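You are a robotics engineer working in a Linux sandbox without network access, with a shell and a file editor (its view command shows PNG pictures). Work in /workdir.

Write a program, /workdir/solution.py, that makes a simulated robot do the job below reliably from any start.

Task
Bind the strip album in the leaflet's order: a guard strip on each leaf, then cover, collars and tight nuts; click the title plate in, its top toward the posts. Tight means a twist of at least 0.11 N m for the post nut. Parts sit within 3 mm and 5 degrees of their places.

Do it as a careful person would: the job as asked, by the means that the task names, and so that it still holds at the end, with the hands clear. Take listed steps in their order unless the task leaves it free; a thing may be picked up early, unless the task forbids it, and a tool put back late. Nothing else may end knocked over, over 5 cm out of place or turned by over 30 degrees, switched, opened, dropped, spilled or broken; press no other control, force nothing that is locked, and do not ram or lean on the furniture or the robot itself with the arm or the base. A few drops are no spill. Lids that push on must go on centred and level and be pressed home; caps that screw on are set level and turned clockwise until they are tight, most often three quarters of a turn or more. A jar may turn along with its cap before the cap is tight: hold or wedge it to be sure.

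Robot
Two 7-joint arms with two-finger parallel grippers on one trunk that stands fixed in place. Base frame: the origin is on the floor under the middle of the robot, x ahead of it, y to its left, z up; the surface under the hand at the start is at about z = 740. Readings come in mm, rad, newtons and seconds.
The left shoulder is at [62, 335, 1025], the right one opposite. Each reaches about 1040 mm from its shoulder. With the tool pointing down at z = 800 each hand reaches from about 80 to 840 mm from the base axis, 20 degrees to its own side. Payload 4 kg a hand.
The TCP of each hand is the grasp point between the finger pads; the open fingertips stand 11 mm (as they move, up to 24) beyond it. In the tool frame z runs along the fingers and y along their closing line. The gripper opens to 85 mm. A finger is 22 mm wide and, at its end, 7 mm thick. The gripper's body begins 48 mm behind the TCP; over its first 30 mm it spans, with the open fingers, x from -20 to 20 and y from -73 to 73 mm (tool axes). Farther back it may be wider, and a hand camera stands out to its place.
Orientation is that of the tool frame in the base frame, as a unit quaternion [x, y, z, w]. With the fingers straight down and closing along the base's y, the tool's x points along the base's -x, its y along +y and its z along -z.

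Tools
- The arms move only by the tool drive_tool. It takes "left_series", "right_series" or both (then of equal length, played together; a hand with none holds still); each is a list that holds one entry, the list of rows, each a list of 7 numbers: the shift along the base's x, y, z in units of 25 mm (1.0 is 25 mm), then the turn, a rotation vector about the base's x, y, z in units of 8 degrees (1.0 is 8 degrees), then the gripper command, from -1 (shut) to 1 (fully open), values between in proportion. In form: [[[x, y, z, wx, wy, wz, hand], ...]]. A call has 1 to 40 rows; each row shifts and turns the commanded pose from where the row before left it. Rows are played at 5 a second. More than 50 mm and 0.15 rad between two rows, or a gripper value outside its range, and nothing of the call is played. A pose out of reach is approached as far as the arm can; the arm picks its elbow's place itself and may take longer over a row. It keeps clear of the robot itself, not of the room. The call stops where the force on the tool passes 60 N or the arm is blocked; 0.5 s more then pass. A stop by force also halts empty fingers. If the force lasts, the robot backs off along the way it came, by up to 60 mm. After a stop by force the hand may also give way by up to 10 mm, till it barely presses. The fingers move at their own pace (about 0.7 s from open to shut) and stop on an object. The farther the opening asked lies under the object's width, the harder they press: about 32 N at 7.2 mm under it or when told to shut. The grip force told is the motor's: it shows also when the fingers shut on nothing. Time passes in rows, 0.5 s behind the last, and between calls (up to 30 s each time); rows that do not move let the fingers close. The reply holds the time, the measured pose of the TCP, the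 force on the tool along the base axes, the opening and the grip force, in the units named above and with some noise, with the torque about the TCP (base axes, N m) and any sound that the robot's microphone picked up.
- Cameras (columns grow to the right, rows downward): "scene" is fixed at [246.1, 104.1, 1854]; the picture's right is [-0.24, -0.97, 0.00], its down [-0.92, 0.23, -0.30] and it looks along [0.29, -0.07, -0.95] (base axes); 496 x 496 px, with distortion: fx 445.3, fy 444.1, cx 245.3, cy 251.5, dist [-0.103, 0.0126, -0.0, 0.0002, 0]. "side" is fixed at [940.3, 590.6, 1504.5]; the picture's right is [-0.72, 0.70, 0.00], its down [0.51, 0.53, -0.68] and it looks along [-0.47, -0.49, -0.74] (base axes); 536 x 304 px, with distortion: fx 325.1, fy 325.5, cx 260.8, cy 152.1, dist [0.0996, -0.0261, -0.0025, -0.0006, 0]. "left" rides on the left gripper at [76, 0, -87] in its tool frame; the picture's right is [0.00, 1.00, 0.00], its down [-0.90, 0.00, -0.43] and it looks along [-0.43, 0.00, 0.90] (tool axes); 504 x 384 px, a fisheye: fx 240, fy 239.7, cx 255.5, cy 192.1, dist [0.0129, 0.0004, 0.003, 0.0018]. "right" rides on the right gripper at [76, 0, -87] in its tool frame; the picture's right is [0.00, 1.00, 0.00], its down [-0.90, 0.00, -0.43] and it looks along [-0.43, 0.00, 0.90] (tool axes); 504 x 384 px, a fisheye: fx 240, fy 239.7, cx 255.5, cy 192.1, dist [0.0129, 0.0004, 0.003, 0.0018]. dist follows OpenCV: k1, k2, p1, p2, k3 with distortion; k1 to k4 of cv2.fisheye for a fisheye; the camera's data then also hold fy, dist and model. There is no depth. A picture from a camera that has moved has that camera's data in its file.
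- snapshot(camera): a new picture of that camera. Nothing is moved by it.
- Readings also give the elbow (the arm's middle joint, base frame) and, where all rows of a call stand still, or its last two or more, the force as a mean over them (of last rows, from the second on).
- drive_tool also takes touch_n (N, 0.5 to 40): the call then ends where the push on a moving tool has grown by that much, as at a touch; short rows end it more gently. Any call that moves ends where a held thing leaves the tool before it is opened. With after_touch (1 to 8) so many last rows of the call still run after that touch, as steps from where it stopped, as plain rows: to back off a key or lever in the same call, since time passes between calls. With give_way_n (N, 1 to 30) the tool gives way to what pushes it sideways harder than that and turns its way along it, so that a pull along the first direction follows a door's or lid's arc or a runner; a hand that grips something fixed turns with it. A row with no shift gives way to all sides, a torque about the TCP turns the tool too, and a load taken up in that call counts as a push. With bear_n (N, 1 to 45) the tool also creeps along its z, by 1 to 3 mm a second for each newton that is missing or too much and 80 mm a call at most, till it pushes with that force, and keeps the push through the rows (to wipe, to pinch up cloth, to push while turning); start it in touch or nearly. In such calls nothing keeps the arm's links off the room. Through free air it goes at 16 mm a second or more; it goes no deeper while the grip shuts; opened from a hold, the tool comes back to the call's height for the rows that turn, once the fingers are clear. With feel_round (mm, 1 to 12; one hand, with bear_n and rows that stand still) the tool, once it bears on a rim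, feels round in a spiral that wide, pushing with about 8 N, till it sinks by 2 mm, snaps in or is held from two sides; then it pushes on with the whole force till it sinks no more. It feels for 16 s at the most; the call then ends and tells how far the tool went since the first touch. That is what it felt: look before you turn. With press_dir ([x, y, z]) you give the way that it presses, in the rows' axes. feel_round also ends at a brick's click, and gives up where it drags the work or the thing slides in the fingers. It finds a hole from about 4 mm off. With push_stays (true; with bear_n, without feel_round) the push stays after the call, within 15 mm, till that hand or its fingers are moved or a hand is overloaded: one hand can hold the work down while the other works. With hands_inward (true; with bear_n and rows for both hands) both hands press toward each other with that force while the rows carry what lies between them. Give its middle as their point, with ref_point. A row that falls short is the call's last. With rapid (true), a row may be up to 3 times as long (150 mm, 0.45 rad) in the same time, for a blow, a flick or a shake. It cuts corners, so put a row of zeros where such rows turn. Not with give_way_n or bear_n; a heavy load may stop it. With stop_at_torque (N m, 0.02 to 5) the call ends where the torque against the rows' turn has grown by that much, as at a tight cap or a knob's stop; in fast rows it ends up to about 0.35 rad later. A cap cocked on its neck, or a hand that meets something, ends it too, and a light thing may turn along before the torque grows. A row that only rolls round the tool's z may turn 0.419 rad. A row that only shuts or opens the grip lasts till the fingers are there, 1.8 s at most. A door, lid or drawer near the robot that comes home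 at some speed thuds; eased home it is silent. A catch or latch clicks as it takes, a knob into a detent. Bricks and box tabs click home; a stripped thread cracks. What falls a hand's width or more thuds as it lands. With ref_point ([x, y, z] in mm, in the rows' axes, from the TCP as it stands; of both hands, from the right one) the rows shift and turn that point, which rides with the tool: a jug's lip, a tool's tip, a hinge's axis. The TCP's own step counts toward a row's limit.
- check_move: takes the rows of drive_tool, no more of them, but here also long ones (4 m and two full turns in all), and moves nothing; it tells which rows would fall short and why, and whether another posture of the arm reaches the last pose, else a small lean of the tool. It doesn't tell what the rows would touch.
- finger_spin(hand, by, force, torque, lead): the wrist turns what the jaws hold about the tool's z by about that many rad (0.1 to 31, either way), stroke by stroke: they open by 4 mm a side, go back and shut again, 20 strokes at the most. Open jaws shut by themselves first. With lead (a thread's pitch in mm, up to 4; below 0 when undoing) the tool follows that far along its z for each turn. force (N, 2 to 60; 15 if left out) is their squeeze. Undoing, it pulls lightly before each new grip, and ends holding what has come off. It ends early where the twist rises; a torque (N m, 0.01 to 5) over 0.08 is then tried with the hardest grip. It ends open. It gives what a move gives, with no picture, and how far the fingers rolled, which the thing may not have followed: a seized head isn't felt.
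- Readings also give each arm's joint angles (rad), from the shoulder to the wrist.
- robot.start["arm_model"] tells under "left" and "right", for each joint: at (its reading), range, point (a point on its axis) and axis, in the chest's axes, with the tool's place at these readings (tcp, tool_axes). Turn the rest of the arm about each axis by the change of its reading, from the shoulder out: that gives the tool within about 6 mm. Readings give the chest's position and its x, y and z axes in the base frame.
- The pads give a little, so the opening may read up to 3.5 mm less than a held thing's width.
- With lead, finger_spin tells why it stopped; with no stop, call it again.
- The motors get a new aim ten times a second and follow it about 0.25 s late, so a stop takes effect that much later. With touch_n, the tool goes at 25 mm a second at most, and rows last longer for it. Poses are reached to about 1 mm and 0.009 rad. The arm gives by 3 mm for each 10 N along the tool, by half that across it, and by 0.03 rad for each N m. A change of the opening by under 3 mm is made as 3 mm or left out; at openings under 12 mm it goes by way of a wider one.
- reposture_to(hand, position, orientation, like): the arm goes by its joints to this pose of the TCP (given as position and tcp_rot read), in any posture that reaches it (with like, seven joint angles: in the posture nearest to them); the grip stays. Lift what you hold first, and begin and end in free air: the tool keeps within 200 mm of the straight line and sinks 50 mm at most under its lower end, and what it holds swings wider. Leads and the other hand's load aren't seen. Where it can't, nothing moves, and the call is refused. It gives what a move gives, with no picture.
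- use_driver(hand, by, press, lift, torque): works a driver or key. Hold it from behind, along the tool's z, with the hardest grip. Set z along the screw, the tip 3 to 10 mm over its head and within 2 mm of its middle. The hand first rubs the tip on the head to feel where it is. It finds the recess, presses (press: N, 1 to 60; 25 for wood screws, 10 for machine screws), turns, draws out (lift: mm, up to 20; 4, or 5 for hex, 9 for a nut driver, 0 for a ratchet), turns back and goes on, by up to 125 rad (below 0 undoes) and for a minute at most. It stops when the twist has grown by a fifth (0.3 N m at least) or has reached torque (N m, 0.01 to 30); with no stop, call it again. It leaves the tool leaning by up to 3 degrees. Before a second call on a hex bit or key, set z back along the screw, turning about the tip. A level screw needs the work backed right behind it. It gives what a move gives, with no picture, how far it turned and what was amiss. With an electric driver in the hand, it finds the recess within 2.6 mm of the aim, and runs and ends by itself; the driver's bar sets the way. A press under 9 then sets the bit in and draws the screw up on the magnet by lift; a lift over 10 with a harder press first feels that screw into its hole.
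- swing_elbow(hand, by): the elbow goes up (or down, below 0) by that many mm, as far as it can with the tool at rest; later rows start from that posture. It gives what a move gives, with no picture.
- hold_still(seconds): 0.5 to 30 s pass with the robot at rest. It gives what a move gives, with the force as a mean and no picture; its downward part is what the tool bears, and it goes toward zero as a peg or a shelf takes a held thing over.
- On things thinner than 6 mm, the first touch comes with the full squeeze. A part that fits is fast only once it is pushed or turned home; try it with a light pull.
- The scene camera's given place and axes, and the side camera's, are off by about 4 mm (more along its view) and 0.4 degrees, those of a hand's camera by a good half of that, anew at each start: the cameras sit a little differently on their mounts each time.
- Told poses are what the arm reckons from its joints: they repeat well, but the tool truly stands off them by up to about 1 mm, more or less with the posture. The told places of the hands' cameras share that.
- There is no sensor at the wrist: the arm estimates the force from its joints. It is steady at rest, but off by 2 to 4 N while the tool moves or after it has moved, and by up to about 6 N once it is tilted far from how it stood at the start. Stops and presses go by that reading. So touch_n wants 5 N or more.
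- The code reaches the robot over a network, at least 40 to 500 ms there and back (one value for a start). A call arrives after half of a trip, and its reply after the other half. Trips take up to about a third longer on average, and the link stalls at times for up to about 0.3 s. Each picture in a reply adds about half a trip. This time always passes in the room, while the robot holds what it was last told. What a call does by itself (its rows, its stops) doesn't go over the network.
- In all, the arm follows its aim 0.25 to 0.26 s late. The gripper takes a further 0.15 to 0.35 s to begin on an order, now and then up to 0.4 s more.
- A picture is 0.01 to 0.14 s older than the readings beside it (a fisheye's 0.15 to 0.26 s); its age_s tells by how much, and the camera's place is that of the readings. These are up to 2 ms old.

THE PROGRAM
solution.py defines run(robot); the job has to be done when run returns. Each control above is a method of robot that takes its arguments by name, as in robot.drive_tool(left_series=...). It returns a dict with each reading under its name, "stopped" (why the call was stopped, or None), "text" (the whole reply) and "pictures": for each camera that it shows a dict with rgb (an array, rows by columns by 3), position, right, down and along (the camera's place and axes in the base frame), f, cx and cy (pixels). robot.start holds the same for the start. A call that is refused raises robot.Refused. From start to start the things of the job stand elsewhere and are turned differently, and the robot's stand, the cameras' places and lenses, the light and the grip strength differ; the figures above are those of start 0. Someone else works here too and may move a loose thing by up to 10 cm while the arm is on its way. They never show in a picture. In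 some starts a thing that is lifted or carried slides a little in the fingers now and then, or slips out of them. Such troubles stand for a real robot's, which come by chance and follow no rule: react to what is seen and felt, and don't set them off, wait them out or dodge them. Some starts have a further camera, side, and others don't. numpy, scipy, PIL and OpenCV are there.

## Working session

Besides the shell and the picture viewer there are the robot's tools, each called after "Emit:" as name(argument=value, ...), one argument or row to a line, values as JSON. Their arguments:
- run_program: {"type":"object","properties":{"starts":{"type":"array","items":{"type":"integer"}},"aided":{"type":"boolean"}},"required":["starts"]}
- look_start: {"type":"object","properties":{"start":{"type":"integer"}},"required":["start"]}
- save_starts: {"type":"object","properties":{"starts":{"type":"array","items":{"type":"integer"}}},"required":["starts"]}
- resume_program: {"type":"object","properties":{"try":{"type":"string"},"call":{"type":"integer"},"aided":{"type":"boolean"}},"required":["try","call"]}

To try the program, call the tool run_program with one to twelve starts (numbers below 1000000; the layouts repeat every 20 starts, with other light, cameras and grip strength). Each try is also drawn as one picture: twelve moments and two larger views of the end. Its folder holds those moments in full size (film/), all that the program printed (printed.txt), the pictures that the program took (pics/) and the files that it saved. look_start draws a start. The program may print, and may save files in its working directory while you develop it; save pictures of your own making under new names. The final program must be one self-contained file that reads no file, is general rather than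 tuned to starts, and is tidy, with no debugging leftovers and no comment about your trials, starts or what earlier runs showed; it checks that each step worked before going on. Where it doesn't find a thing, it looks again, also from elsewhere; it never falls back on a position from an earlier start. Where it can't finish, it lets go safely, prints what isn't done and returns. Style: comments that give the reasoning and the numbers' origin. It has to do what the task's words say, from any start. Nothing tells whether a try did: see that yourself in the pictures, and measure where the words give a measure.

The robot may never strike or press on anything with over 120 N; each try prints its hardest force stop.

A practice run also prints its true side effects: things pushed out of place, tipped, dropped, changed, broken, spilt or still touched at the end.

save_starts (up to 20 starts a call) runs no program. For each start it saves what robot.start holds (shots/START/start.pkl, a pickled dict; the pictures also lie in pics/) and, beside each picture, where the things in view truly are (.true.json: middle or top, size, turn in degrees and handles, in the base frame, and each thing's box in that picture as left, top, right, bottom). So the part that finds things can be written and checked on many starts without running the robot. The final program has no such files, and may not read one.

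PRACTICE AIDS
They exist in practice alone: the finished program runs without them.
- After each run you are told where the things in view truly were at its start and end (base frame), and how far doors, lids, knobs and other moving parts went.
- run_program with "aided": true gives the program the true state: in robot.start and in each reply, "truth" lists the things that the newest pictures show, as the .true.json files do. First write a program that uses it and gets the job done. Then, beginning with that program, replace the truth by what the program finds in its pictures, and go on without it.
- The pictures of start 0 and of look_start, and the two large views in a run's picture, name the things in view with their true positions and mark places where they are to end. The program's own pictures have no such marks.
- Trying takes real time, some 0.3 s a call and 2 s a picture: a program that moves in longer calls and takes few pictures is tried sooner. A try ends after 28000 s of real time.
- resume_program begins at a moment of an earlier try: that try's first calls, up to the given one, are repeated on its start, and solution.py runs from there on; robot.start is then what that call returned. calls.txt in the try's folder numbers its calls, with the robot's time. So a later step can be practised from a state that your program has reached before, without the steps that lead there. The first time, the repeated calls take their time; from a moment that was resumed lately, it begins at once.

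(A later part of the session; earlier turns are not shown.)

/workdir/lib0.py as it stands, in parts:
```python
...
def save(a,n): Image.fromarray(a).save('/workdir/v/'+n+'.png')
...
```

View /workdir/v/a.png

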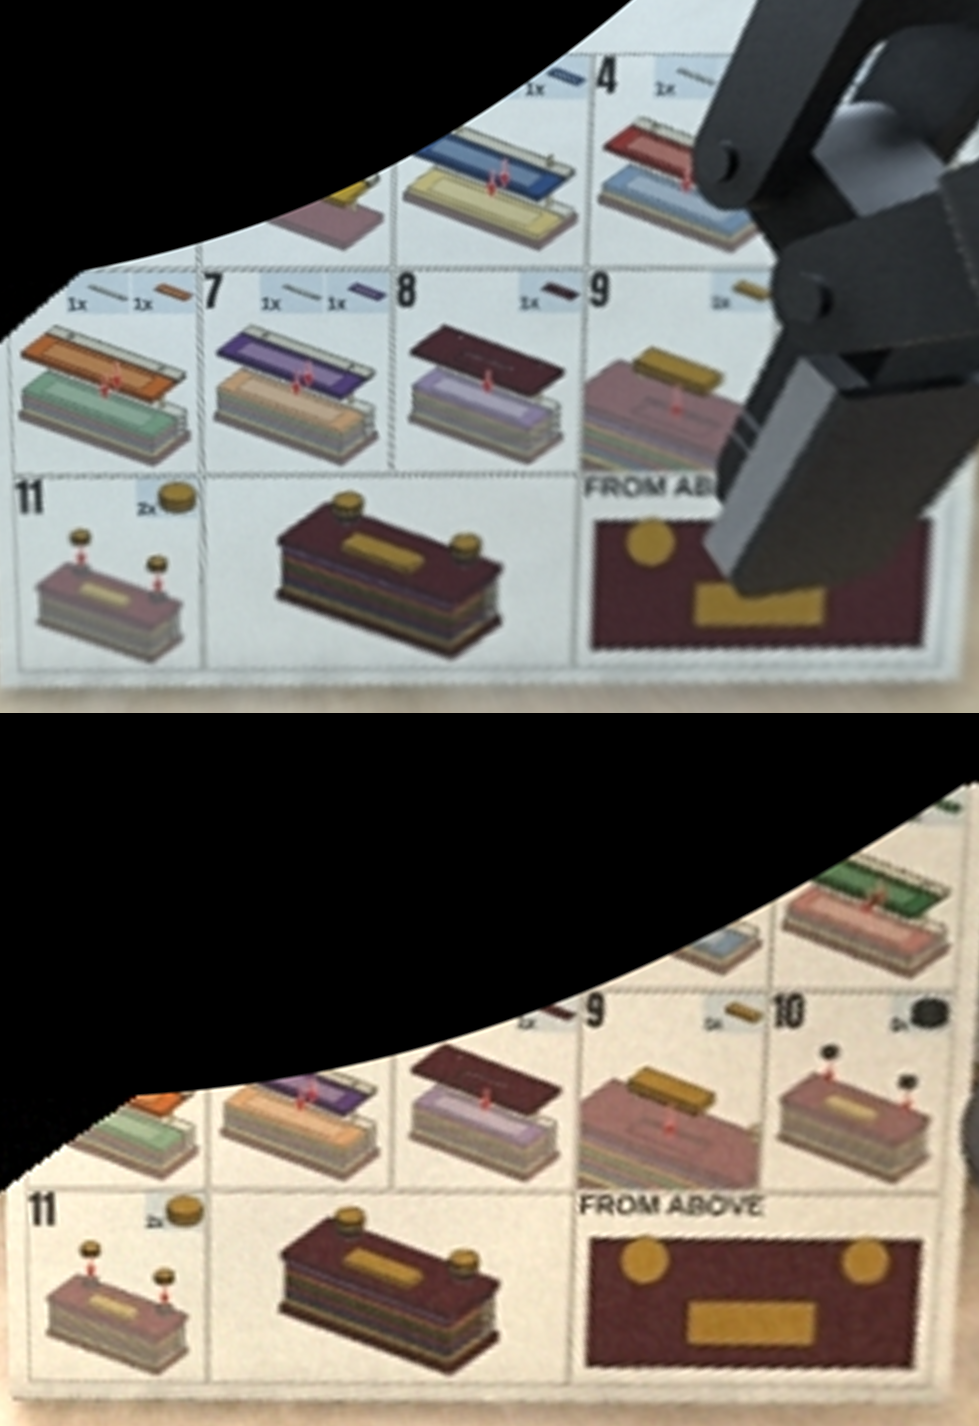

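Emit:
run_program(
  starts=[235,236,237,238,239,240,241,242,243,244,245,246],
)

```text
start 235: the program ran to its end; ended at 1362 s after 587 calls; force stops 0; side effects: none; picture: runs/045_start235/film.png
truly, at the start (base frame, mm): album back board middle [622.0, 49.0, 773.0], turned -88.0 degrees; yellow album leaf middle [710.0, -134.0, 753.0], turned -87.0 degrees; guard strip middle [612.0, 412.0, 752.0], turned -95.0 degrees; blue album leaf middle [513.0, 209.0, 753.0], turned -84.0 degrees; guard strip middle [657.0, 408.0, 752.0], turned -95.0 degrees; red album leaf middle [623.0, -138.0, 753.0], turned -87.0 degrees; guard strip middle [701.0, 404.0, 752.0], turned -95.0 degrees; green album leaf middle [686.0, 228.0, 753.0], turned -84.0 degrees; guard strip middle [746.0, 399.0, 752.0], turned -95.0 degrees; orange album leaf middle [536.0, -143.0, 753.0], turned -87.0 degrees; guard strip middle [791.0, 395.0, 752.0], turned -95.0 degrees; purple album leaf middle [599.0, 218.0, 753.0], turned -84.0 degrees; guard strip middle [836.0, 391.0, 752.0], turned -95.0 degrees; album cover middle [581.0, -344.0, 753.0], turned -58.0 degrees; post collar middle [451.0, -254.0, 743.0], turned -130.0 degrees; post collar middle [729.0, -7.0, 743.0], turned -159.0 degrees
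truly, at the end (base frame, mm): album back board middle [623.0, 49.0, 773.0], turned -91.0 degrees; yellow album leaf middle [623.0, 49.0, 751.0], turned -91.0 degrees; guard strip middle [643.0, 48.0, 752.0], turned 89.0 degrees; blue album leaf middle [623.0, 49.0, 757.0], turned -91.0 degrees; guard strip middle [643.0, 49.0, 758.0], turned 89.0 degrees; red album leaf middle [623.0, 50.0, 763.0], turned -91.0 degrees; guard strip middle [643.0, 48.0, 764.0], turned 89.0 degrees; green album leaf middle [623.0, 49.0, 769.0], turned -91.0 degrees; guard strip middle [643.0, 49.0, 770.0], turned 89.0 degrees; orange album leaf middle [623.0, 49.0, 775.0], turned -91.0 degrees; guard strip middle [643.0, 49.0, 776.0], turned 89.0 degrees; purple album leaf middle [623.0, 49.0, 781.0], turned -91.0 degrees; guard strip middle [643.0, 49.0, 782.0], turned 89.0 degrees; album cover middle [624.0, 50.0, 788.0], turned -91.0 degrees; post collar middle [642.0, -1.0, 794.0], turned -145.0 degrees; post collar middle [645.0, 99.0, 794.0], turned -96.0 degrees
The album is bound, the title plate is clicked in and both nuts are tight.

start 236: the program ran to its end; ended at 1246 s after 608 calls; force stops 0; side effects: none; picture: runs/045_start236/film.png
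truly, at the start (base frame, mm): album back board middle [578.0, -69.0, 773.0], turned -97.0 degrees; yellow album leaf middle [675.0, -266.0, 753.0], turned -99.0 degrees; guard strip middle [437.0, 287.0, 752.0], turned -87.0 degrees; blue album leaf middle [464.0, 100.0, 753.0], turned -90.0 degrees; guard strip middle [481.0, 289.0, 752.0], turned -87.0 degrees; red album leaf middle [589.0, -253.0, 753.0], turned -99.0 degrees; guard strip middle [526.0, 291.0, 752.0], turned -87.0 degrees; green album leaf middle [638.0, 99.0, 753.0], turned -90.0 degrees; guard strip middle [571.0, 294.0, 752.0], turned -87.0 degrees; orange album leaf middle [503.0, -240.0, 753.0], turned -99.0 degrees; guard strip middle [616.0, 296.0, 752.0], turned -87.0 degrees; purple album leaf middle [551.0, 100.0, 753.0], turned -90.0 degrees; guard strip middle [661.0, 298.0, 752.0], turned -87.0 degrees; album cover middle [614.0, -459.0, 753.0], turned -102.0 degrees; post collar middle [504.0, -110.0, 743.0], turned 1.0 degrees; post collar middle [420.0, -163.0, 743.0], turned -19.0 degrees
truly, at the end (base frame, mm): album back board middle [575.0, -69.0, 773.0], turned -98.0 degrees; yellow album leaf middle [575.0, -68.0, 751.0], turned -98.0 degrees; guard strip middle [595.0, -71.0, 752.0], turned -98.0 degrees; blue album leaf middle [575.0, -68.0, 757.0], turned -98.0 degrees; guard strip middle [594.0, -71.0, 776.0], turned -98.0 degrees; red album leaf middle [574.0, -68.0, 763.0], turned -98.0 degrees; guard strip middle [595.0, -71.0, 770.0], turned -98.0 degrees; green album leaf middle [574.0, -68.0, 769.0], turned -98.0 degrees; guard strip middle [594.0, -71.0, 764.0], turned -98.0 degrees; orange album leaf middle [575.0, -68.0, 775.0], turned -98.0 degrees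; guard strip middle [594.0, -71.0, 758.0], turned -98.0 degrees; purple album leaf middle [575.0, -68.0, 781.0], turned -98.0 degrees; guard strip middle [594.0, -71.0, 782.0], turned -98.0 degrees; album cover middle [575.0, -68.0, 788.0], turned -98.0 degrees; post collar middle [602.0, -22.0, 794.0], turned -7.0 degrees; post collar middle [587.0, -121.0, 794.0], turned -43.0 degrees
Once more: the nut had to be laid flat first.
The album is bound, the title plate is clicked in and both nuts are tight.

start 237: the program ran to its end; ended at 1244 s after 545 calls; force stops 0; side effects: none; picture: runs/045_start237/film.png
truly, at the start (base frame, mm): album back board middle [594.0, -69.0, 773.0], turned -97.0 degrees; yellow album leaf middle [611.0, -262.0, 753.0], turned -82.0 degrees; guard strip middle [515.0, 319.0, 752.0], turned -95.0 degrees; blue album leaf middle [495.0, 130.0, 753.0], turned -90.0 degrees; guard strip middle [560.0, 315.0, 752.0], turned -95.0 degrees; red album leaf middle [525.0, -274.0, 753.0], turned -82.0 degrees; guard strip middle [605.0, 311.0, 752.0], turned -95.0 degrees; green album leaf middle [669.0, 129.0, 753.0], turned -90.0 degrees; guard strip middle [649.0, 308.0, 752.0], turned -95.0 degrees; orange album leaf middle [439.0, -286.0, 753.0], turned -82.0 degrees; guard strip middle [694.0, 304.0, 752.0], turned -95.0 degrees; purple album leaf middle [582.0, 130.0, 753.0], turned -90.0 degrees; guard strip middle [739.0, 300.0, 752.0], turned -95.0 degrees; album cover middle [664.0, -443.0, 753.0], turned -72.0 degrees; post collar middle [454.0, -74.0, 743.0], turned 50.0 degrees; post collar middle [688.0, -312.0, 743.0], turned 58.0 degrees
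truly, at the end (base frame, mm): album back board middle [594.0, -64.0, 773.0], turned -98.0 degrees; yellow album leaf middle [595.0, -65.0, 751.0], turned -98.0 degrees; guard strip middle [614.0, -67.0, 770.0], turned 83.0 degrees; blue album leaf middle [595.0, -65.0, 757.0], turned -97.0 degrees; guard strip middle [614.0, -67.0, 758.0], turned 82.0 degrees; red album leaf middle [595.0, -64.0, 763.0], turned -98.0 degrees; guard strip middle [614.0, -67.0, 752.0], turned 83.0 degrees; green album leaf middle [594.0, -64.0, 769.0], turned -97.0 degrees; guard strip middle [614.0, -67.0, 764.0], turned 83.0 degrees; orange album leaf middle [595.0, -64.0, 775.0], turned -97.0 degrees; guard strip middle [614.0, -67.0, 782.0], turned 83.0 degrees; purple album leaf middle [595.0, -65.0, 781.0], turned -97.0 degrees; guard strip middle [614.0, -67.0, 776.0], turned 83.0 degrees; album cover middle [594.0, -65.0, 788.0], turned -98.0 degrees; post collar middle [608.0, -116.0, 794.0], turned -20.0 degrees; post collar middle [620.0, -18.0, 794.0], turned 80.0 degrees
The album is bound, the title plate is clicked in and both nuts are tight.

start 238: the program ran to its end; ended at 1842 s after 537 calls; force stops 0; side effects: none; picture: runs/045_start238/film.png
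truly, at the start (base frame, mm): album back board middle [410.0, -40.0, 773.0], turned -170.0 degrees; yellow album leaf middle [597.0, -263.0, 753.0], turned -96.0 degrees; guard strip middle [456.0, 263.0, 752.0], turned -81.0 degrees; blue album leaf middle [370.0, 104.0, 753.0], turned -93.0 degrees; guard strip middle [500.0, 270.0, 752.0], turned -81.0 degrees; red album leaf middle [511.0, -254.0, 753.0], turned -96.0 degrees; guard strip middle [544.0, 277.0, 752.0], turned -81.0 degrees; green album leaf middle [544.0, 95.0, 753.0], turned -93.0 degrees; guard strip middle [589.0, 284.0, 752.0], turned -81.0 degrees; orange album leaf middle [424.0, -245.0, 753.0], turned -96.0 degrees; guard strip middle [633.0, 292.0, 752.0], turned -81.0 degrees; purple album leaf middle [457.0, 99.0, 753.0], turned -93.0 degrees; guard strip middle [678.0, 299.0, 752.0], turned -81.0 degrees; album cover middle [482.0, -425.0, 753.0], turned -65.0 degrees; post collar middle [405.0, -124.0, 743.0], turned 20.0 degrees; post collar middle [298.0, 32.0, 743.0], turned -132.0 degrees
truly, at the end (base frame, mm): album back board middle [410.0, -38.0, 773.0], turned -170.0 degrees; yellow album leaf middle [402.0, -11.0, 753.0], turned -170.0 degrees; guard strip middle [456.0, 263.0, 752.0], turned -81.0 degrees; blue album leaf middle [370.0, 104.0, 753.0], turned -93.0 degrees; guard strip middle [500.0, 270.0, 752.0], turned -81.0 degrees; red album leaf middle [510.0, -254.0, 753.0], turned -96.0 degrees; guard strip middle [544.0, 277.0, 752.0], turned -81.0 degrees; green album leaf middle [544.0, 95.0, 753.0], turned -93.0 degrees; guard strip middle [589.0, 284.0, 752.0], turned -81.0 degrees; orange album leaf middle [424.0, -245.0, 753.0], turned -96.0 degrees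; guard strip middle [633.0, 292.0, 752.0], turned -81.0 degrees; purple album leaf middle [457.0, 99.0, 753.0], turned -93.0 degrees; guard strip middle [678.0, 299.0, 752.0], turned -81.0 degrees; album cover middle [482.0, -425.0, 753.0], turned -65.0 degrees; post collar middle [405.0, -124.0, 743.0], turned 20.0 degrees; post collar middle [298.0, 32.0, 743.0], turned -132.0 degrees
Once more: the yellow leaf is not in the fingers.
Once more: no yellow leaf is to be seen within reach.
Once more: no yellow leaf is to be seen within reach.
Once more: no yellow leaf is to be seen within reach.
Once more: no yellow leaf is to be seen within reach.
Once more: no yellow leaf is to be seen within reach.
Once more: no yellow leaf is to be seen within reach.
Once more: no yellow leaf is to be seen within reach.
Once more: no yellow leaf is to be seen within reach.
Once more: no yellow leaf is to be seen within reach.
Once more: no yellow leaf is to be seen within reach.
Stopped: no yellow leaf is to be seen within reach. Not done: yellow leaf, guard strip, blue leaf, guard strip, red leaf, guard strip, green leaf, guard strip, orange leaf, guard strip, purple leaf, guard strip, cover, title plate, collar, collar, nut, nut.

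start 239: the program ran to its end; ended at 1098 s after 550 calls; force stops 0; side effects: none; picture: runs/045_start239/film.png
truly, at the start (base frame, mm): album back board middle [475.0, -78.0, 773.0], turned -39.0 degrees; yellow album leaf middle [597.0, -267.0, 753.0], turned -92.0 degrees; guard strip middle [360.0, 315.0, 752.0], turned -91.0 degrees; blue album leaf middle [330.0, 123.0, 753.0], turned -97.0 degrees; guard strip middle [405.0, 314.0, 752.0], turned -91.0 degrees; red album leaf middle [510.0, -263.0, 753.0], turned -92.0 degrees; guard strip middle [450.0, 313.0, 752.0], turned -91.0 degrees; green album leaf middle [503.0, 103.0, 753.0], turned -97.0 degrees; guard strip middle [495.0, 313.0, 752.0], turned -91.0 degrees; orange album leaf middle [423.0, -259.0, 753.0], turned -92.0 degrees; guard strip middle [540.0, 312.0, 752.0], turned -91.0 degrees; purple album leaf middle [416.0, 113.0, 753.0], turned -97.0 degrees; guard strip middle [585.0, 311.0, 752.0], turned -91.0 degrees; album cover middle [557.0, -448.0, 753.0], turned -123.0 degrees; post collar middle [317.0, -108.0, 743.0], turned -24.0 degrees; post collar middle [305.0, -21.0, 743.0], turned 32.0 degrees
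truly, at the end (base frame, mm): album back board middle [479.0, -81.0, 773.0], turned -42.0 degrees; yellow album leaf middle [479.0, -80.0, 751.0], turned -43.0 degrees; guard strip middle [493.0, -66.0, 770.0], turned -42.0 degrees; blue album leaf middle [480.0, -81.0, 757.0], turned -42.0 degrees; guard strip middle [493.0, -66.0, 758.0], turned -42.0 degrees; red album leaf middle [480.0, -81.0, 763.0], turned -43.0 degrees; guard strip middle [493.0, -66.0, 764.0], turned -43.0 degrees; green album leaf middle [479.0, -81.0, 769.0], turned -42.0 degrees; guard strip middle [493.0, -66.0, 752.0], turned -43.0 degrees; orange album leaf middle [480.0, -81.0, 775.0], turned -42.0 degrees; guard strip middle [493.0, -66.0, 776.0], turned -42.0 degrees; purple album leaf middle [479.0, -80.0, 781.0], turned -42.0 degrees; guard strip middle [493.0, -66.0, 782.0], turned -42.0 degrees; album cover middle [480.0, -80.0, 788.0], turned -42.0 degrees; post collar middle [456.0, -32.0, 794.0], turned -44.0 degrees; post collar middle [530.0, -99.0, 794.0], turned 49.0 degrees
The album is bound, the title plate is clicked in and both nuts are tight.

start 240: the program ran to its end; ended at 1134 s after 564 calls; force stops 0; side effects: none; picture: runs/045_start240/film.png
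truly, at the start (base frame, mm): album back board middle [584.0, -1.0, 773.0], turned -173.0 degrees; yellow album leaf middle [595.0, -171.0, 753.0], turned -75.0 degrees; guard strip middle [416.0, 369.0, 752.0], turned -90.0 degrees; blue album leaf middle [431.0, 165.0, 753.0], turned -97.0 degrees; guard strip middle [461.0, 369.0, 752.0], turned -90.0 degrees; red album leaf middle [511.0, -193.0, 753.0], turned -75.0 degrees; guard strip middle [506.0, 368.0, 752.0], turned -90.0 degrees; green album leaf middle [604.0, 143.0, 753.0], turned -97.0 degrees; guard strip middle [551.0, 368.0, 752.0], turned -90.0 degrees; orange album leaf middle [427.0, -216.0, 753.0], turned -75.0 degrees; guard strip middle [596.0, 368.0, 752.0], turned -90.0 degrees; purple album leaf middle [517.0, 154.0, 753.0], turned -97.0 degrees; guard strip middle [641.0, 368.0, 752.0], turned -90.0 degrees; album cover middle [483.0, -409.0, 753.0], turned -117.0 degrees; post collar middle [682.0, -136.0, 743.0], turned 67.0 degrees; post collar middle [674.0, 176.0, 743.0], turned -48.0 degrees
truly, at the end (base frame, mm): album back board middle [578.0, 1.0, 773.0], turned -173.0 degrees; yellow album leaf middle [578.0, 1.0, 751.0], turned -173.0 degrees; guard strip middle [581.0, -19.0, 752.0], turned -173.0 degrees; blue album leaf middle [578.0, 1.0, 757.0], turned -173.0 degrees; guard strip middle [580.0, -19.0, 770.0], turned -173.0 degrees; red album leaf middle [578.0, 1.0, 763.0], turned -173.0 degrees; guard strip middle [580.0, -19.0, 764.0], turned -173.0 degrees; green album leaf middle [578.0, 1.0, 769.0], turned -173.0 degrees; guard strip middle [581.0, -19.0, 758.0], turned -173.0 degrees; orange album leaf middle [578.0, 1.0, 775.0], turned -173.0 degrees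; guard strip middle [580.0, -19.0, 776.0], turned -173.0 degrees; purple album leaf middle [578.0, 0.0, 781.0], turned -173.0 degrees; guard strip middle [580.0, -19.0, 782.0], turned -173.0 degrees; album cover middle [578.0, 0.0, 788.0], turned -173.0 degrees; post collar middle [630.0, -13.0, 794.0], turned 139.0 degrees; post collar middle [531.0, -25.0, 794.0], turned -151.0 degrees
Once more: the collar is not in the fingers.
The album is bound, the title plate is clicked in and both nuts are tight.

start 241: the program ran to its end; ended at 1391 s after 577 calls; force stops 0; side effects: none; picture: runs/045_start241/film.png
truly, at the start (base frame, mm): album back board middle [490.0, -70.0, 773.0], turned -119.0 degrees; yellow album leaf middle [684.0, -258.0, 753.0], turned -89.0 degrees; guard strip middle [449.0, 303.0, 752.0], turned -90.0 degrees; blue album leaf middle [502.0, 124.0, 753.0], turned -103.0 degrees; guard strip middle [494.0, 303.0, 752.0], turned -90.0 degrees; red album leaf middle [597.0, -260.0, 753.0], turned -89.0 degrees; guard strip middle [539.0, 303.0, 752.0], turned -90.0 degrees; green album leaf middle [671.0, 83.0, 753.0], turned -103.0 degrees; guard strip middle [584.0, 303.0, 752.0], turned -90.0 degrees; orange album leaf middle [510.0, -262.0, 753.0], turned -89.0 degrees; guard strip middle [629.0, 303.0, 752.0], turned -90.0 degrees; purple album leaf middle [586.0, 104.0, 753.0], turned -103.0 degrees; guard strip middle [674.0, 303.0, 752.0], turned -90.0 degrees; album cover middle [498.0, -459.0, 753.0], turned -105.0 degrees; post collar middle [353.0, 279.0, 743.0], turned -127.0 degrees; post collar middle [639.0, -25.0, 743.0], turned -99.0 degrees
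truly, at the end (base frame, mm): album back board middle [490.0, -69.0, 773.0], turned -124.0 degrees; yellow album leaf middle [491.0, -70.0, 751.0], turned -124.0 degrees; guard strip middle [507.0, -80.0, 758.0], turned -123.0 degrees; blue album leaf middle [491.0, -69.0, 757.0], turned -123.0 degrees; guard strip middle [507.0, -80.0, 764.0], turned -123.0 degrees; red album leaf middle [491.0, -69.0, 763.0], turned -123.0 degrees; guard strip middle [507.0, -80.0, 776.0], turned -123.0 degrees; green album leaf middle [490.0, -70.0, 769.0], turned -123.0 degrees; guard strip middle [507.0, -80.0, 752.0], turned -124.0 degrees; orange album leaf middle [490.0, -69.0, 775.0], turned -123.0 degrees; guard strip middle [507.0, -80.0, 770.0], turned -123.0 degrees; purple album leaf middle [490.0, -70.0, 781.0], turned -123.0 degrees; guard strip middle [507.0, -81.0, 782.0], turned -123.0 degrees; album cover middle [491.0, -69.0, 788.0], turned -123.0 degrees; post collar middle [534.0, -38.0, 794.0], turned -85.0 degrees; post collar middle [480.0, -122.0, 794.0], turned -156.0 degrees
Once more: the nut is not in the fingers.
Once more: the nut is not in the fingers.
Once more: the nut had to be laid flat first.
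The album is bound, the title plate is clicked in and both nuts are tight.

start 242: the program ran to its end; ended at 1147 s after 554 calls; force stops 0; side effects: none; picture: runs/045_start242/film.png
truly, at the start (base frame, mm): album back board middle [576.0, -25.0, 773.0], turned 178.0 degrees; yellow album leaf middle [593.0, -153.0, 753.0], turned -89.0 degrees; guard strip middle [410.0, 420.0, 752.0], turned -87.0 degrees; blue album leaf middle [483.0, 124.0, 753.0], turned -91.0 degrees; guard strip middle [455.0, 422.0, 752.0], turned -87.0 degrees; red album leaf middle [506.0, -155.0, 753.0], turned -89.0 degrees; guard strip middle [500.0, 425.0, 752.0], turned -87.0 degrees; green album leaf middle [657.0, 122.0, 753.0], turned -91.0 degrees; guard strip middle [545.0, 427.0, 752.0], turned -87.0 degrees; orange album leaf middle [419.0, -156.0, 753.0], turned -89.0 degrees; guard strip middle [590.0, 429.0, 752.0], turned -87.0 degrees; purple album leaf middle [570.0, 123.0, 753.0], turned -91.0 degrees; guard strip middle [634.0, 431.0, 752.0], turned -87.0 degrees; album cover middle [563.0, -373.0, 753.0], turned -78.0 degrees; post collar middle [449.0, 284.0, 743.0], turned 10.0 degrees; post collar middle [470.0, 5.0, 743.0], turned 28.0 degrees
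truly, at the end (base frame, mm): album back board middle [572.0, -22.0, 773.0], turned 177.0 degrees; yellow album leaf middle [571.0, -23.0, 751.0], turned 177.0 degrees; guard strip middle [571.0, -43.0, 770.0], turned 177.0 degrees; blue album leaf middle [571.0, -23.0, 757.0], turned 177.0 degrees; guard strip middle [570.0, -42.0, 764.0], turned 178.0 degrees; red album leaf middle [571.0, -22.0, 763.0], turned 178.0 degrees; guard strip middle [570.0, -42.0, 752.0], turned 177.0 degrees; green album leaf middle [572.0, -23.0, 769.0], turned 177.0 degrees; guard strip middle [570.0, -42.0, 758.0], turned 177.0 degrees; orange album leaf middle [572.0, -23.0, 775.0], turned 177.0 degrees; guard strip middle [571.0, -43.0, 776.0], turned 177.0 degrees; purple album leaf middle [572.0, -23.0, 781.0], turned 177.0 degrees; guard strip middle [571.0, -43.0, 782.0], turned 177.0 degrees; album cover middle [572.0, -23.0, 788.0], turned 177.0 degrees; post collar middle [521.0, -40.0, 794.0], turned -80.0 degrees; post collar middle [621.0, -45.0, 794.0], turned -9.0 degrees
The album is bound, the title plate is clicked in and both nuts are tight.

start 243: the program ran to its end; ended at 1433 s after 591 calls; force stops 0; side effects: none; picture: runs/045_start243/film.png
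truly, at the start (base frame, mm): album back board middle [475.0, -8.0, 773.0], turned -88.0 degrees; yellow album leaf middle [520.0, -202.0, 753.0], turned -93.0 degrees; guard strip middle [276.0, 360.0, 752.0], turned -96.0 degrees; blue album leaf middle [342.0, 158.0, 753.0], turned -86.0 degrees; guard strip middle [321.0, 355.0, 752.0], turned -96.0 degrees; red album leaf middle [433.0, -198.0, 753.0], turned -93.0 degrees; guard strip middle [366.0, 351.0, 752.0], turned -96.0 degrees; green album leaf middle [516.0, 172.0, 753.0], turned -86.0 degrees; guard strip middle [411.0, 346.0, 752.0], turned -96.0 degrees; orange album leaf middle [346.0, -194.0, 753.0], turned -93.0 degrees; guard strip middle [455.0, 342.0, 752.0], turned -96.0 degrees; purple album leaf middle [429.0, 165.0, 753.0], turned -86.0 degrees; guard strip middle [500.0, 338.0, 752.0], turned -96.0 degrees; album cover middle [613.0, -330.0, 753.0], turned -90.0 degrees; post collar middle [286.0, -179.0, 743.0], turned -173.0 degrees; post collar middle [263.0, -303.0, 743.0], turned -43.0 degrees
truly, at the end (base frame, mm): album back board middle [474.0, -1.0, 773.0], turned -92.0 degrees; yellow album leaf middle [475.0, -1.0, 751.0], turned -92.0 degrees; guard strip middle [494.0, -2.0, 782.0], turned 88.0 degrees; blue album leaf middle [475.0, -1.0, 757.0], turned -92.0 degrees; guard strip middle [494.0, -2.0, 758.0], turned 88.0 degrees; red album leaf middle [475.0, -1.0, 763.0], turned -92.0 degrees; guard strip middle [495.0, -2.0, 770.0], turned 88.0 degrees; green album leaf middle [475.0, -1.0, 769.0], turned -92.0 degrees; guard strip middle [495.0, -2.0, 776.0], turned 88.0 degrees; orange album leaf middle [475.0, -1.0, 775.0], turned -92.0 degrees; guard strip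 middle [494.0, -2.0, 764.0], turned 88.0 degrees; purple album leaf middle [475.0, -1.0, 781.0], turned -92.0 degrees; guard strip middle [494.0, -2.0, 752.0], turned 88.0 degrees; album cover middle [474.0, -1.0, 788.0], turned -92.0 degrees; post collar middle [492.0, -52.0, 794.0], turned 144.0 degrees; post collar middle [497.0, 48.0, 794.0], turned -23.0 degrees
The album is bound, the title plate is clicked in and both nuts are tight.

start 244: the program ran to its end; ended at 1157 s after 555 calls; force stops 0; side effects: none; picture: runs/045_start244/film.png
truly, at the start (base frame, mm): album back board middle [534.0, 25.0, 773.0], turned -105.0 degrees; yellow album leaf middle [513.0, -155.0, 753.0], turned -99.0 degrees; guard strip middle [370.0, 399.0, 752.0], turned -90.0 degrees; blue album leaf middle [393.0, 205.0, 753.0], turned -87.0 degrees; guard strip middle [415.0, 399.0, 752.0], turned -90.0 degrees; red album leaf middle [427.0, -142.0, 753.0], turned -99.0 degrees; guard strip middle [460.0, 399.0, 752.0], turned -90.0 degrees; green album leaf middle [567.0, 214.0, 753.0], turned -87.0 degrees; guard strip middle [505.0, 399.0, 752.0], turned -90.0 degrees; orange album leaf middle [341.0, -129.0, 753.0], turned -99.0 degrees; guard strip middle [550.0, 399.0, 752.0], turned -90.0 degrees; purple album leaf middle [480.0, 209.0, 753.0], turned -87.0 degrees; guard strip middle [595.0, 399.0, 752.0], turned -90.0 degrees; album cover middle [642.0, -377.0, 753.0], turned -114.0 degrees; post collar middle [624.0, 33.0, 743.0], turned 175.0 degrees; post collar middle [374.0, 47.0, 743.0], turned 146.0 degrees
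truly, at the end (base frame, mm): album back board middle [534.0, 26.0, 773.0], turned -106.0 degrees; yellow album leaf middle [534.0, 26.0, 751.0], turned -106.0 degrees; guard strip middle [552.0, 20.0, 752.0], turned -106.0 degrees; blue album leaf middle [533.0, 26.0, 757.0], turned -106.0 degrees; guard strip middle [553.0, 20.0, 758.0], turned -106.0 degrees; red album leaf middle [534.0, 26.0, 763.0], turned -106.0 degrees; guard strip middle [553.0, 20.0, 764.0], turned -106.0 degrees; green album leaf middle [534.0, 26.0, 769.0], turned -106.0 degrees; guard strip middle [553.0, 20.0, 770.0], turned -106.0 degrees; orange album leaf middle [534.0, 26.0, 775.0], turned -107.0 degrees; guard strip middle [553.0, 20.0, 776.0], turned -107.0 degrees; purple album leaf middle [534.0, 25.0, 781.0], turned -106.0 degrees; guard strip middle [553.0, 20.0, 782.0], turned -106.0 degrees; album cover middle [534.0, 25.0, 788.0], turned -106.0 degrees; post collar middle [538.0, -28.0, 794.0], turned -167.0 degrees; post collar middle [567.0, 68.0, 794.0], turned 171.0 degrees
Once more: the nut is not in the fingers.
The album is bound, the title plate is clicked in and both nuts are tight.

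start 245: the program ran to its end; ended at 1136 s after 545 calls; force stops 0; side effects: none; picture: runs/045_start245/film.png
truly, at the start (base frame, mm): album back board middle [440.0, 29.0, 773.0], turned -91.0 degrees; yellow album leaf middle [461.0, -137.0, 753.0], turned -85.0 degrees; guard strip middle [403.0, 428.0, 752.0], turned -99.0 degrees; blue album leaf middle [301.0, 220.0, 753.0], turned -94.0 degrees; guard strip middle [448.0, 420.0, 752.0], turned -99.0 degrees; red album leaf middle [374.0, -144.0, 753.0], turned -85.0 degrees; guard strip middle [492.0, 413.0, 752.0], turned -99.0 degrees; green album leaf middle [475.0, 208.0, 753.0], turned -94.0 degrees; guard strip middle [537.0, 405.0, 752.0], turned -99.0 degrees; orange album leaf middle [287.0, -151.0, 753.0], turned -85.0 degrees; guard strip middle [581.0, 398.0, 752.0], turned -99.0 degrees; purple album leaf middle [388.0, 214.0, 753.0], turned -94.0 degrees; guard strip middle [625.0, 391.0, 752.0], turned -99.0 degrees; album cover middle [527.0, -376.0, 753.0], turned -104.0 degrees; post collar middle [500.0, 143.0, 743.0], turned 128.0 degrees; post collar middle [379.0, 13.0, 743.0], turned -112.0 degrees
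truly, at the end (base frame, mm): album back board middle [434.0, 37.0, 773.0], turned -116.0 degrees; yellow album leaf middle [434.0, 37.0, 751.0], turned -116.0 degrees; guard strip middle [452.0, 28.0, 764.0], turned 64.0 degrees; blue album leaf middle [434.0, 37.0, 757.0], turned -116.0 degrees; guard strip middle [451.0, 28.0, 758.0], turned 64.0 degrees; red album leaf middle [434.0, 37.0, 763.0], turned -116.0 degrees; guard strip middle [452.0, 28.0, 752.0], turned 64.0 degrees; green album leaf middle [434.0, 37.0, 769.0], turned -116.0 degrees; guard strip middle [452.0, 28.0, 770.0], turned 64.0 degrees; orange album leaf middle [434.0, 37.0, 775.0], turned -116.0 degrees; guard strip middle [452.0, 28.0, 782.0], turned 64.0 degrees; purple album leaf middle [434.0, 37.0, 781.0], turned -116.0 degrees; guard strip middle [452.0, 28.0, 776.0], turned 64.0 degrees; album cover middle [434.0, 37.0, 788.0], turned -116.0 degrees; post collar middle [430.0, -17.0, 794.0], turned 61.0 degrees; title plate middle [425.0, 41.0, 792.0], turned -117.0 degrees
The album is bound, the title plate is clicked in and both nuts are tight.

start 246: the program ran to its end; ended at 1168 s after 565 calls; force stops 0; side effects: none; picture: runs/045_start246/film.png
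truly, at the start (base frame, mm): album back board middle [603.0, 26.0, 773.0], turned 77.0 degrees; yellow album leaf middle [645.0, -158.0, 753.0], turned -89.0 degrees; guard strip middle [509.0, 420.0, 752.0], turned -100.0 degrees; blue album leaf middle [501.0, 201.0, 753.0], turned -91.0 degrees; guard strip middle [553.0, 412.0, 752.0], turned -100.0 degrees; red album leaf middle [558.0, -159.0, 753.0], turned -89.0 degrees; guard strip middle [597.0, 404.0, 752.0], turned -100.0 degrees; green album leaf middle [675.0, 198.0, 753.0], turned -91.0 degrees; guard strip middle [642.0, 397.0, 752.0], turned -100.0 degrees; orange album leaf middle [471.0, -161.0, 753.0], turned -89.0 degrees; guard strip middle [686.0, 389.0, 752.0], turned -100.0 degrees; purple album leaf middle [588.0, 200.0, 753.0], turned -91.0 degrees; guard strip middle [730.0, 381.0, 752.0], turned -100.0 degrees; album cover middle [743.0, -349.0, 753.0], turned -117.0 degrees; post collar middle [585.0, -261.0, 743.0], turned -155.0 degrees; post collar middle [435.0, 202.0, 743.0], turned -135.0 degrees
truly, at the end (base frame, mm): album back board middle [600.0, 23.0, 773.0], turned 74.0 degrees; yellow album leaf middle [600.0, 23.0, 751.0], turned 74.0 degrees; guard strip middle [581.0, 29.0, 764.0], turned -105.0 degrees; blue album leaf middle [600.0, 23.0, 757.0], turned 74.0 degrees; guard strip middle [581.0, 28.0, 758.0], turned -106.0 degrees; red album leaf middle [600.0, 23.0, 763.0], turned 75.0 degrees; guard strip middle [581.0, 29.0, 752.0], turned -106.0 degrees; green album leaf middle [600.0, 23.0, 769.0], turned 75.0 degrees; guard strip middle [581.0, 28.0, 770.0], turned -105.0 degrees; orange album leaf middle [600.0, 23.0, 775.0], turned 75.0 degrees;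 guard strip middle [581.0, 29.0, 776.0], turned -105.0 degrees; purple album leaf middle [601.0, 23.0, 781.0], turned 75.0 degrees; guard strip middle [581.0, 29.0, 782.0], turned -105.0 degrees; album cover middle [600.0, 24.0, 788.0], turned 75.0 degrees; post collar middle [568.0, -19.0, 794.0], turned -160.0 degrees; post collar middle [594.0, 77.0, 794.0], turned -155.0 degrees
Once more: the collar is not in the fingers.
The album is bound, the title plate is clicked in and both nuts are tight.
```

```bash
cd /workdir && cp solution.py final_045.py && cat ends.py && python ends.py 045; ls runs/045_start238 runs/045_start238/pics | head -80; sed -n 30,70p runs/045_start238/calls.txt | cut -c1-160
```

```text
import sys,glob
from dev import *
ims=[]
for d in sorted(glob.glob(f'runs/{sys.argv[1]}_start*')):
    fs=sorted(glob.glob(d+'/pics/*.png'),key=lambda f:int(f.split('/')[-1].split('_')[0]))
    im=cv2.imread(fs[-1])[...,::-1]; im=cv2.resize(im,(504,384))[60:280,70:440].copy()
    cv2.putText(im,d.split('start')[1],(4,14),0,0.5,(0,0,255),1); ims.append(im)
while len(ims)%4: ims.append(ims[0]*0)
save(np.vstack([np.hstack(ims[i:i+4]) for i in range(0,len(ims),4)]),'s')
runs/045_start238:
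calls.txt
film
film.png
pics
printed.txt
solution.py

runs/045_start238/pics:
000_left.json
000_left.png
000_right.json
000_right.png
000_scene.json
000_scene.png
000_side.json
000_side.png
006_right.json
006_right.png
008_right.json
008_right.png
011_right.json
011_right.png
015_left.json
015_left.png
017_left.json
017_left.png
020_left.json
020_left.png
022_scene.json
022_scene.png
025_right.json
025_right.png
027_right.json
027_right.png
030_right.json
030_right.png
034_right.json
034_right.png
036_right.json
036_right.png
041_left.json
041_left.png
043_left.json
043_left.png
046_left.json
046_left.png
048_left.json
048_left.png
052_right.json
052_right.png
055_right.json
055_right.png
062_right.json
062_right.png
067_right.json
067_right.png
070_right.json
070_right.png
072_right.json
072_right.png
074_right.json
074_right.png
077_right.json
077_right.png
079_right.json
079_right.png
081_right.json
081_right.png
084_right.json
084_right.png
088_left.json
088_left.png
092_right.json
092_right.png
094_right.json
094_right.png
096_right.json
096_right.png
100_left.json
30 109.0 s drive_tool
31 109.2 s snapshot
32 113.5 s drive_tool
33 113.7 s snapshot
34 118.0 s drive_tool
35 118.3 s snapshot
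36 122.5 s drive_tool
37 122.8 s snapshot
38 127.9 s drive_tool
39 132.5 s drive_tool
40 132.8 s snapshot
41 139.3 s drive_tool
42 139.6 s snapshot
43 140.9 s drive_tool
44 142.1 s drive_tool
45 144.4 s drive_tool
46 146.7 s drive_tool
47 150.8 s drive_tool
48 151.1 s snapshot
49 153.6 s drive_tool
50 154.9 s drive_tool
51 156.1 s drive_tool
52 157.7 s drive_tool
53 158.0 s snapshot
54 160.4 s drive_tool
55 160.7 s snapshot
56 163.3 s drive_tool
57 163.5 s snapshot
58 166.5 s drive_tool
59 166.8 s snapshot
60 172.1 s drive_tool
61 172.3 s snapshot
62 174.8 s drive_tool
63 175.0 s snapshot
64 177.5 s drive_tool
65 177.8 s snapshot
66 188.7 s drive_tool
67 188.9 s snapshot
68 195.7 s drive_tool
69 200.7 s drive_tool
70 200.9 s snapshot
```

View /workdir/v/s.png

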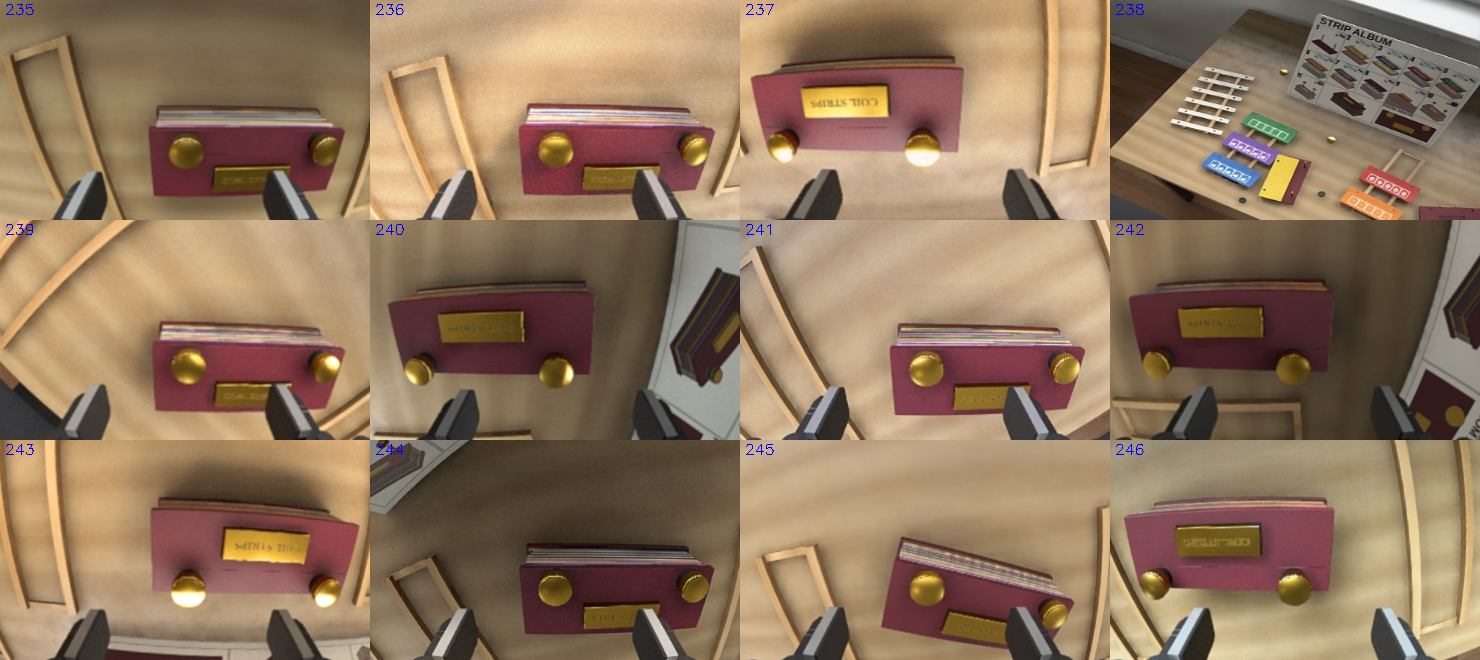

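View /workdir/runs/045_start238/film.png

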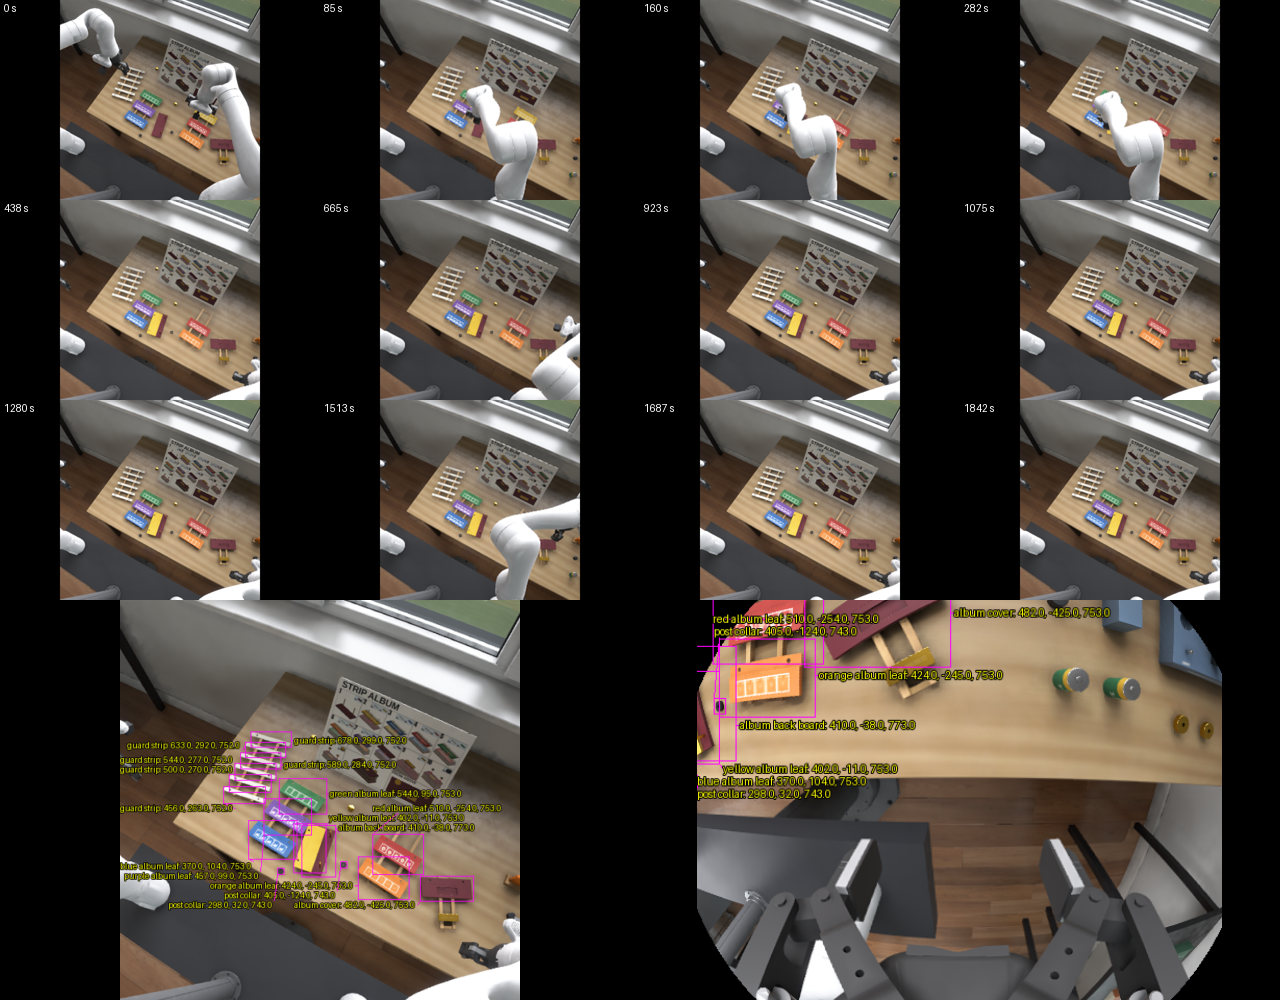

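```bash
cd /workdir && cat runs/045_start238/pics/062_right.json | head -c 900; echo; python - <<'E'
from dev import *
import glob
fs=sorted(glob.glob('runs/045_start238/pics/*.png'),key=lambda f:int(f.split('/')[-1].split('_')[0]))
fs=[f for f in fs if 60<int(f.split('/')[-1].split('_')[0])<90][:9]
ims=[]
for f in fs:
    im=cv2.imread(f)[...,::-1]; im=cv2.resize(im,(504,384)).copy(); cv2.putText(im,f.split('/')[-1],(4,14),0,0.5,(0,255,255),1); ims.append(im)
save(np.vstack([np.hstack(ims[i:i+3]) for i in range(0,9,3)]),'s')
E
cat src/z_dev.py; cat x.sh; cat xd.py
```

```text
{"position": [502.4, -130.3, 914.6], "right": [0.1852, -0.9827, -0.0003], "down": [-0.886, -0.1671, 0.4325], "along": [-0.4251, -0.0797, -0.9017], "f": 240.0, "cx": 255.5, "cy": 192.1, "fy": 239.7, "dist": [0.0129, 0.0004, 0.003, 0.0018], "model": "fisheye", "age_s": 0.22}


import pickle as _pk, glob as _gl, os as _os
from PIL import Image as _Im
REPLAY=None; LAST=1e9
def _load(run):
    d=_gl.glob(f'/workdir/runs/{run}*')[0]; f=open(d+'/log.pkl','rb'); L=[]
    while True:
        try: L.append(_pk.load(f))
        except Exception: break
    return L
def _full(rep):
    rep=dict(rep); rep['pictures']={c:dict(p,rgb=cv2.imdecode(p['png'],1)) for c,p in rep['pictures'].items()}; return rep
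class _Rec:
    def __init__(s, r):
        s._r=r; s.old=_load(REPLAY[0])[:REPLAY[1]+1] if REPLAY else []
        s.start=_full(s.old[0][2]) if s.old else r.start
        s.Refused=r.Refused; s.n=0; s.clock=0; s.f=open('log.pkl','wb'); s._put('start',{},s.start)
    def _put(s,name,kw,rep):
        d={k:v for k,v in rep.items() if k!='pictures'}
        d['pictures']={c:dict({k:v for k,v in p.items() if k!='rgb'},png=cv2.imencode('.png',np.asarray(p['rgb'],np.uint8))[1]) for c,p in (rep.get('pictures') or {}).items()}
        _pk.dump((name,kw,d),s.f); s.f.flush()
    def __getattr__(s,name):
        def g(**kw):
            if s.n+1<len(s.old):
                assert s.old[s.n+1][0]==name,(s.n+1,name,s.old[s.n+1][0]); rep=_full(s.old[s.n+1][2])
            elif s.n>=LAST: raise _End
            else: rep=getattr(s._r,name)(**kw)
            if s.n+2==len(s.old): hook()
            s.n+=1; s._put(name,kw,rep); s.last=rep; s.clock=rep.get('clock',s.clock); return rep
        return g
def note(*a):
    with open('dev.txt','a') as f: print(R.n,'%.0fs'%R.clock,*a,file=f)
def fmt(T): return '[%.1f %.1f %.1f y%.1f t%.1f]'%(*T[:3,3],yaw_of(T),tilt_of(T))
def six(T): return '['+' '.join('%.1f'%x for x in untwist(T))+']'
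def extra(t): return ' | '.join(l for l in t.split('\n') if not l.startswith(('left','right','chest','clock')))

class _End(Exception): pass
def hook(): pass
def after(job): pass
def experiment(job): job.run(); print('DONE'); note('DONE'); after(job)
def run(robot):
    global R,job
    R=_Rec(robot); job=Job(R)
    try: experiment(job)
    except _End: return
    except (Trouble, robot.Refused) as trouble:
        print(f"Stopped: {trouble}. Not done: {', '.join(kind.name for kind, _ in job.todo)}."); note('STOPPED',trouble)
    job.leave()
#!/bin/bash
# build with an experiment appended
cd /workdir; ./build.sh; cat >> solution.py

import random as _rd
DROP={'due':False,'step':None,'left':0}
_grip=Arm.grip
def grip(self,kind,where,width):
    _grip(self,kind,where,width)
    if kind is BOARD: return
    if DROP['step']!=len(job.todo):
        DROP['step']=len(job.todo); DROP['left']=2 if kind is NUT else int(_rd.random()<(0.22 if kind in LEAVES else 0.12 if kind is STRIP else 0.8 if kind is PLATE else 0.5))
    DROP['due']=DROP['left']>0; DROP['skip']=_rd.random()<0.25
Arm.grip=grip
def _drive(s,**kw):
    call=_Rec.__getattr__(s,'drive_tool')
    if s.clock>2300: note('OUT OF TIME'); raise _End
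    (key,(rows,)),=[(k,v) for k,v in kw.items() if k.endswith('series')]
    arm=[a for a in job.bench.arms if key.startswith(a.name)][0]
    if not (DROP['due'] and arm.load): return call(**kw)
    if DROP['skip']: DROP['skip']=False; return call(**kw)
    DROP['due']=False; DROP['left']-=1
    n=len(rows); g=rows[0][6]; k=_rd.randint(1,min(n,26)); rows=rows+[[0.0]*6+[g]]*6
    rep=dict(call(**{key:[rows[:k]+[r[:6]+[min(1,g+0.45)] for r in rows[k:k+4]]+[[0.0]*6+[min(1,g+0.45)]]+[[0.0]*6+[g]]*3]}))
    note('DROP',arm.load.name,k,n); rep['stopped']='lost'; return rep
_Rec.drive_tool=_drive
def experiment(job):
    _rd.seed(sum(R.start['right_position'])+R.start['pictures']['scene']['f']); b=job.bench
    job.prepare(); low=0
    while job.todo:
        kind,seats=job.todo[0]
        if kind is not NUT: seats=[pose(z=-low)@s for s in seats]
        taken=[seat for other,seat in job.album.parts if other is kind and kind.round]
        for i in range(12):
            try: job.add(kind,[s for s in seats if all(apart(s,t)>1 for t in taken)]); note('OK',kind.name,i) if i else 0; break
            except Trouble as t:
                note('TROUBLE',t)
                if 'to be seen' in str(t) or i==11:
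                    note('FAILED',kind.name); b.recover(); job.seat=None; b.wanted[kind]-=1; b.attempts=[]
                    if kind is COVER or 'album' in str(t): return
                    if kind in LEAVES: low+=6; job.todo.pop(0); b.wanted[STRIP]-=1
                    break
        job.todo.pop(0)
        if kind is PLATE: b.survey()
    note('DONE')
```

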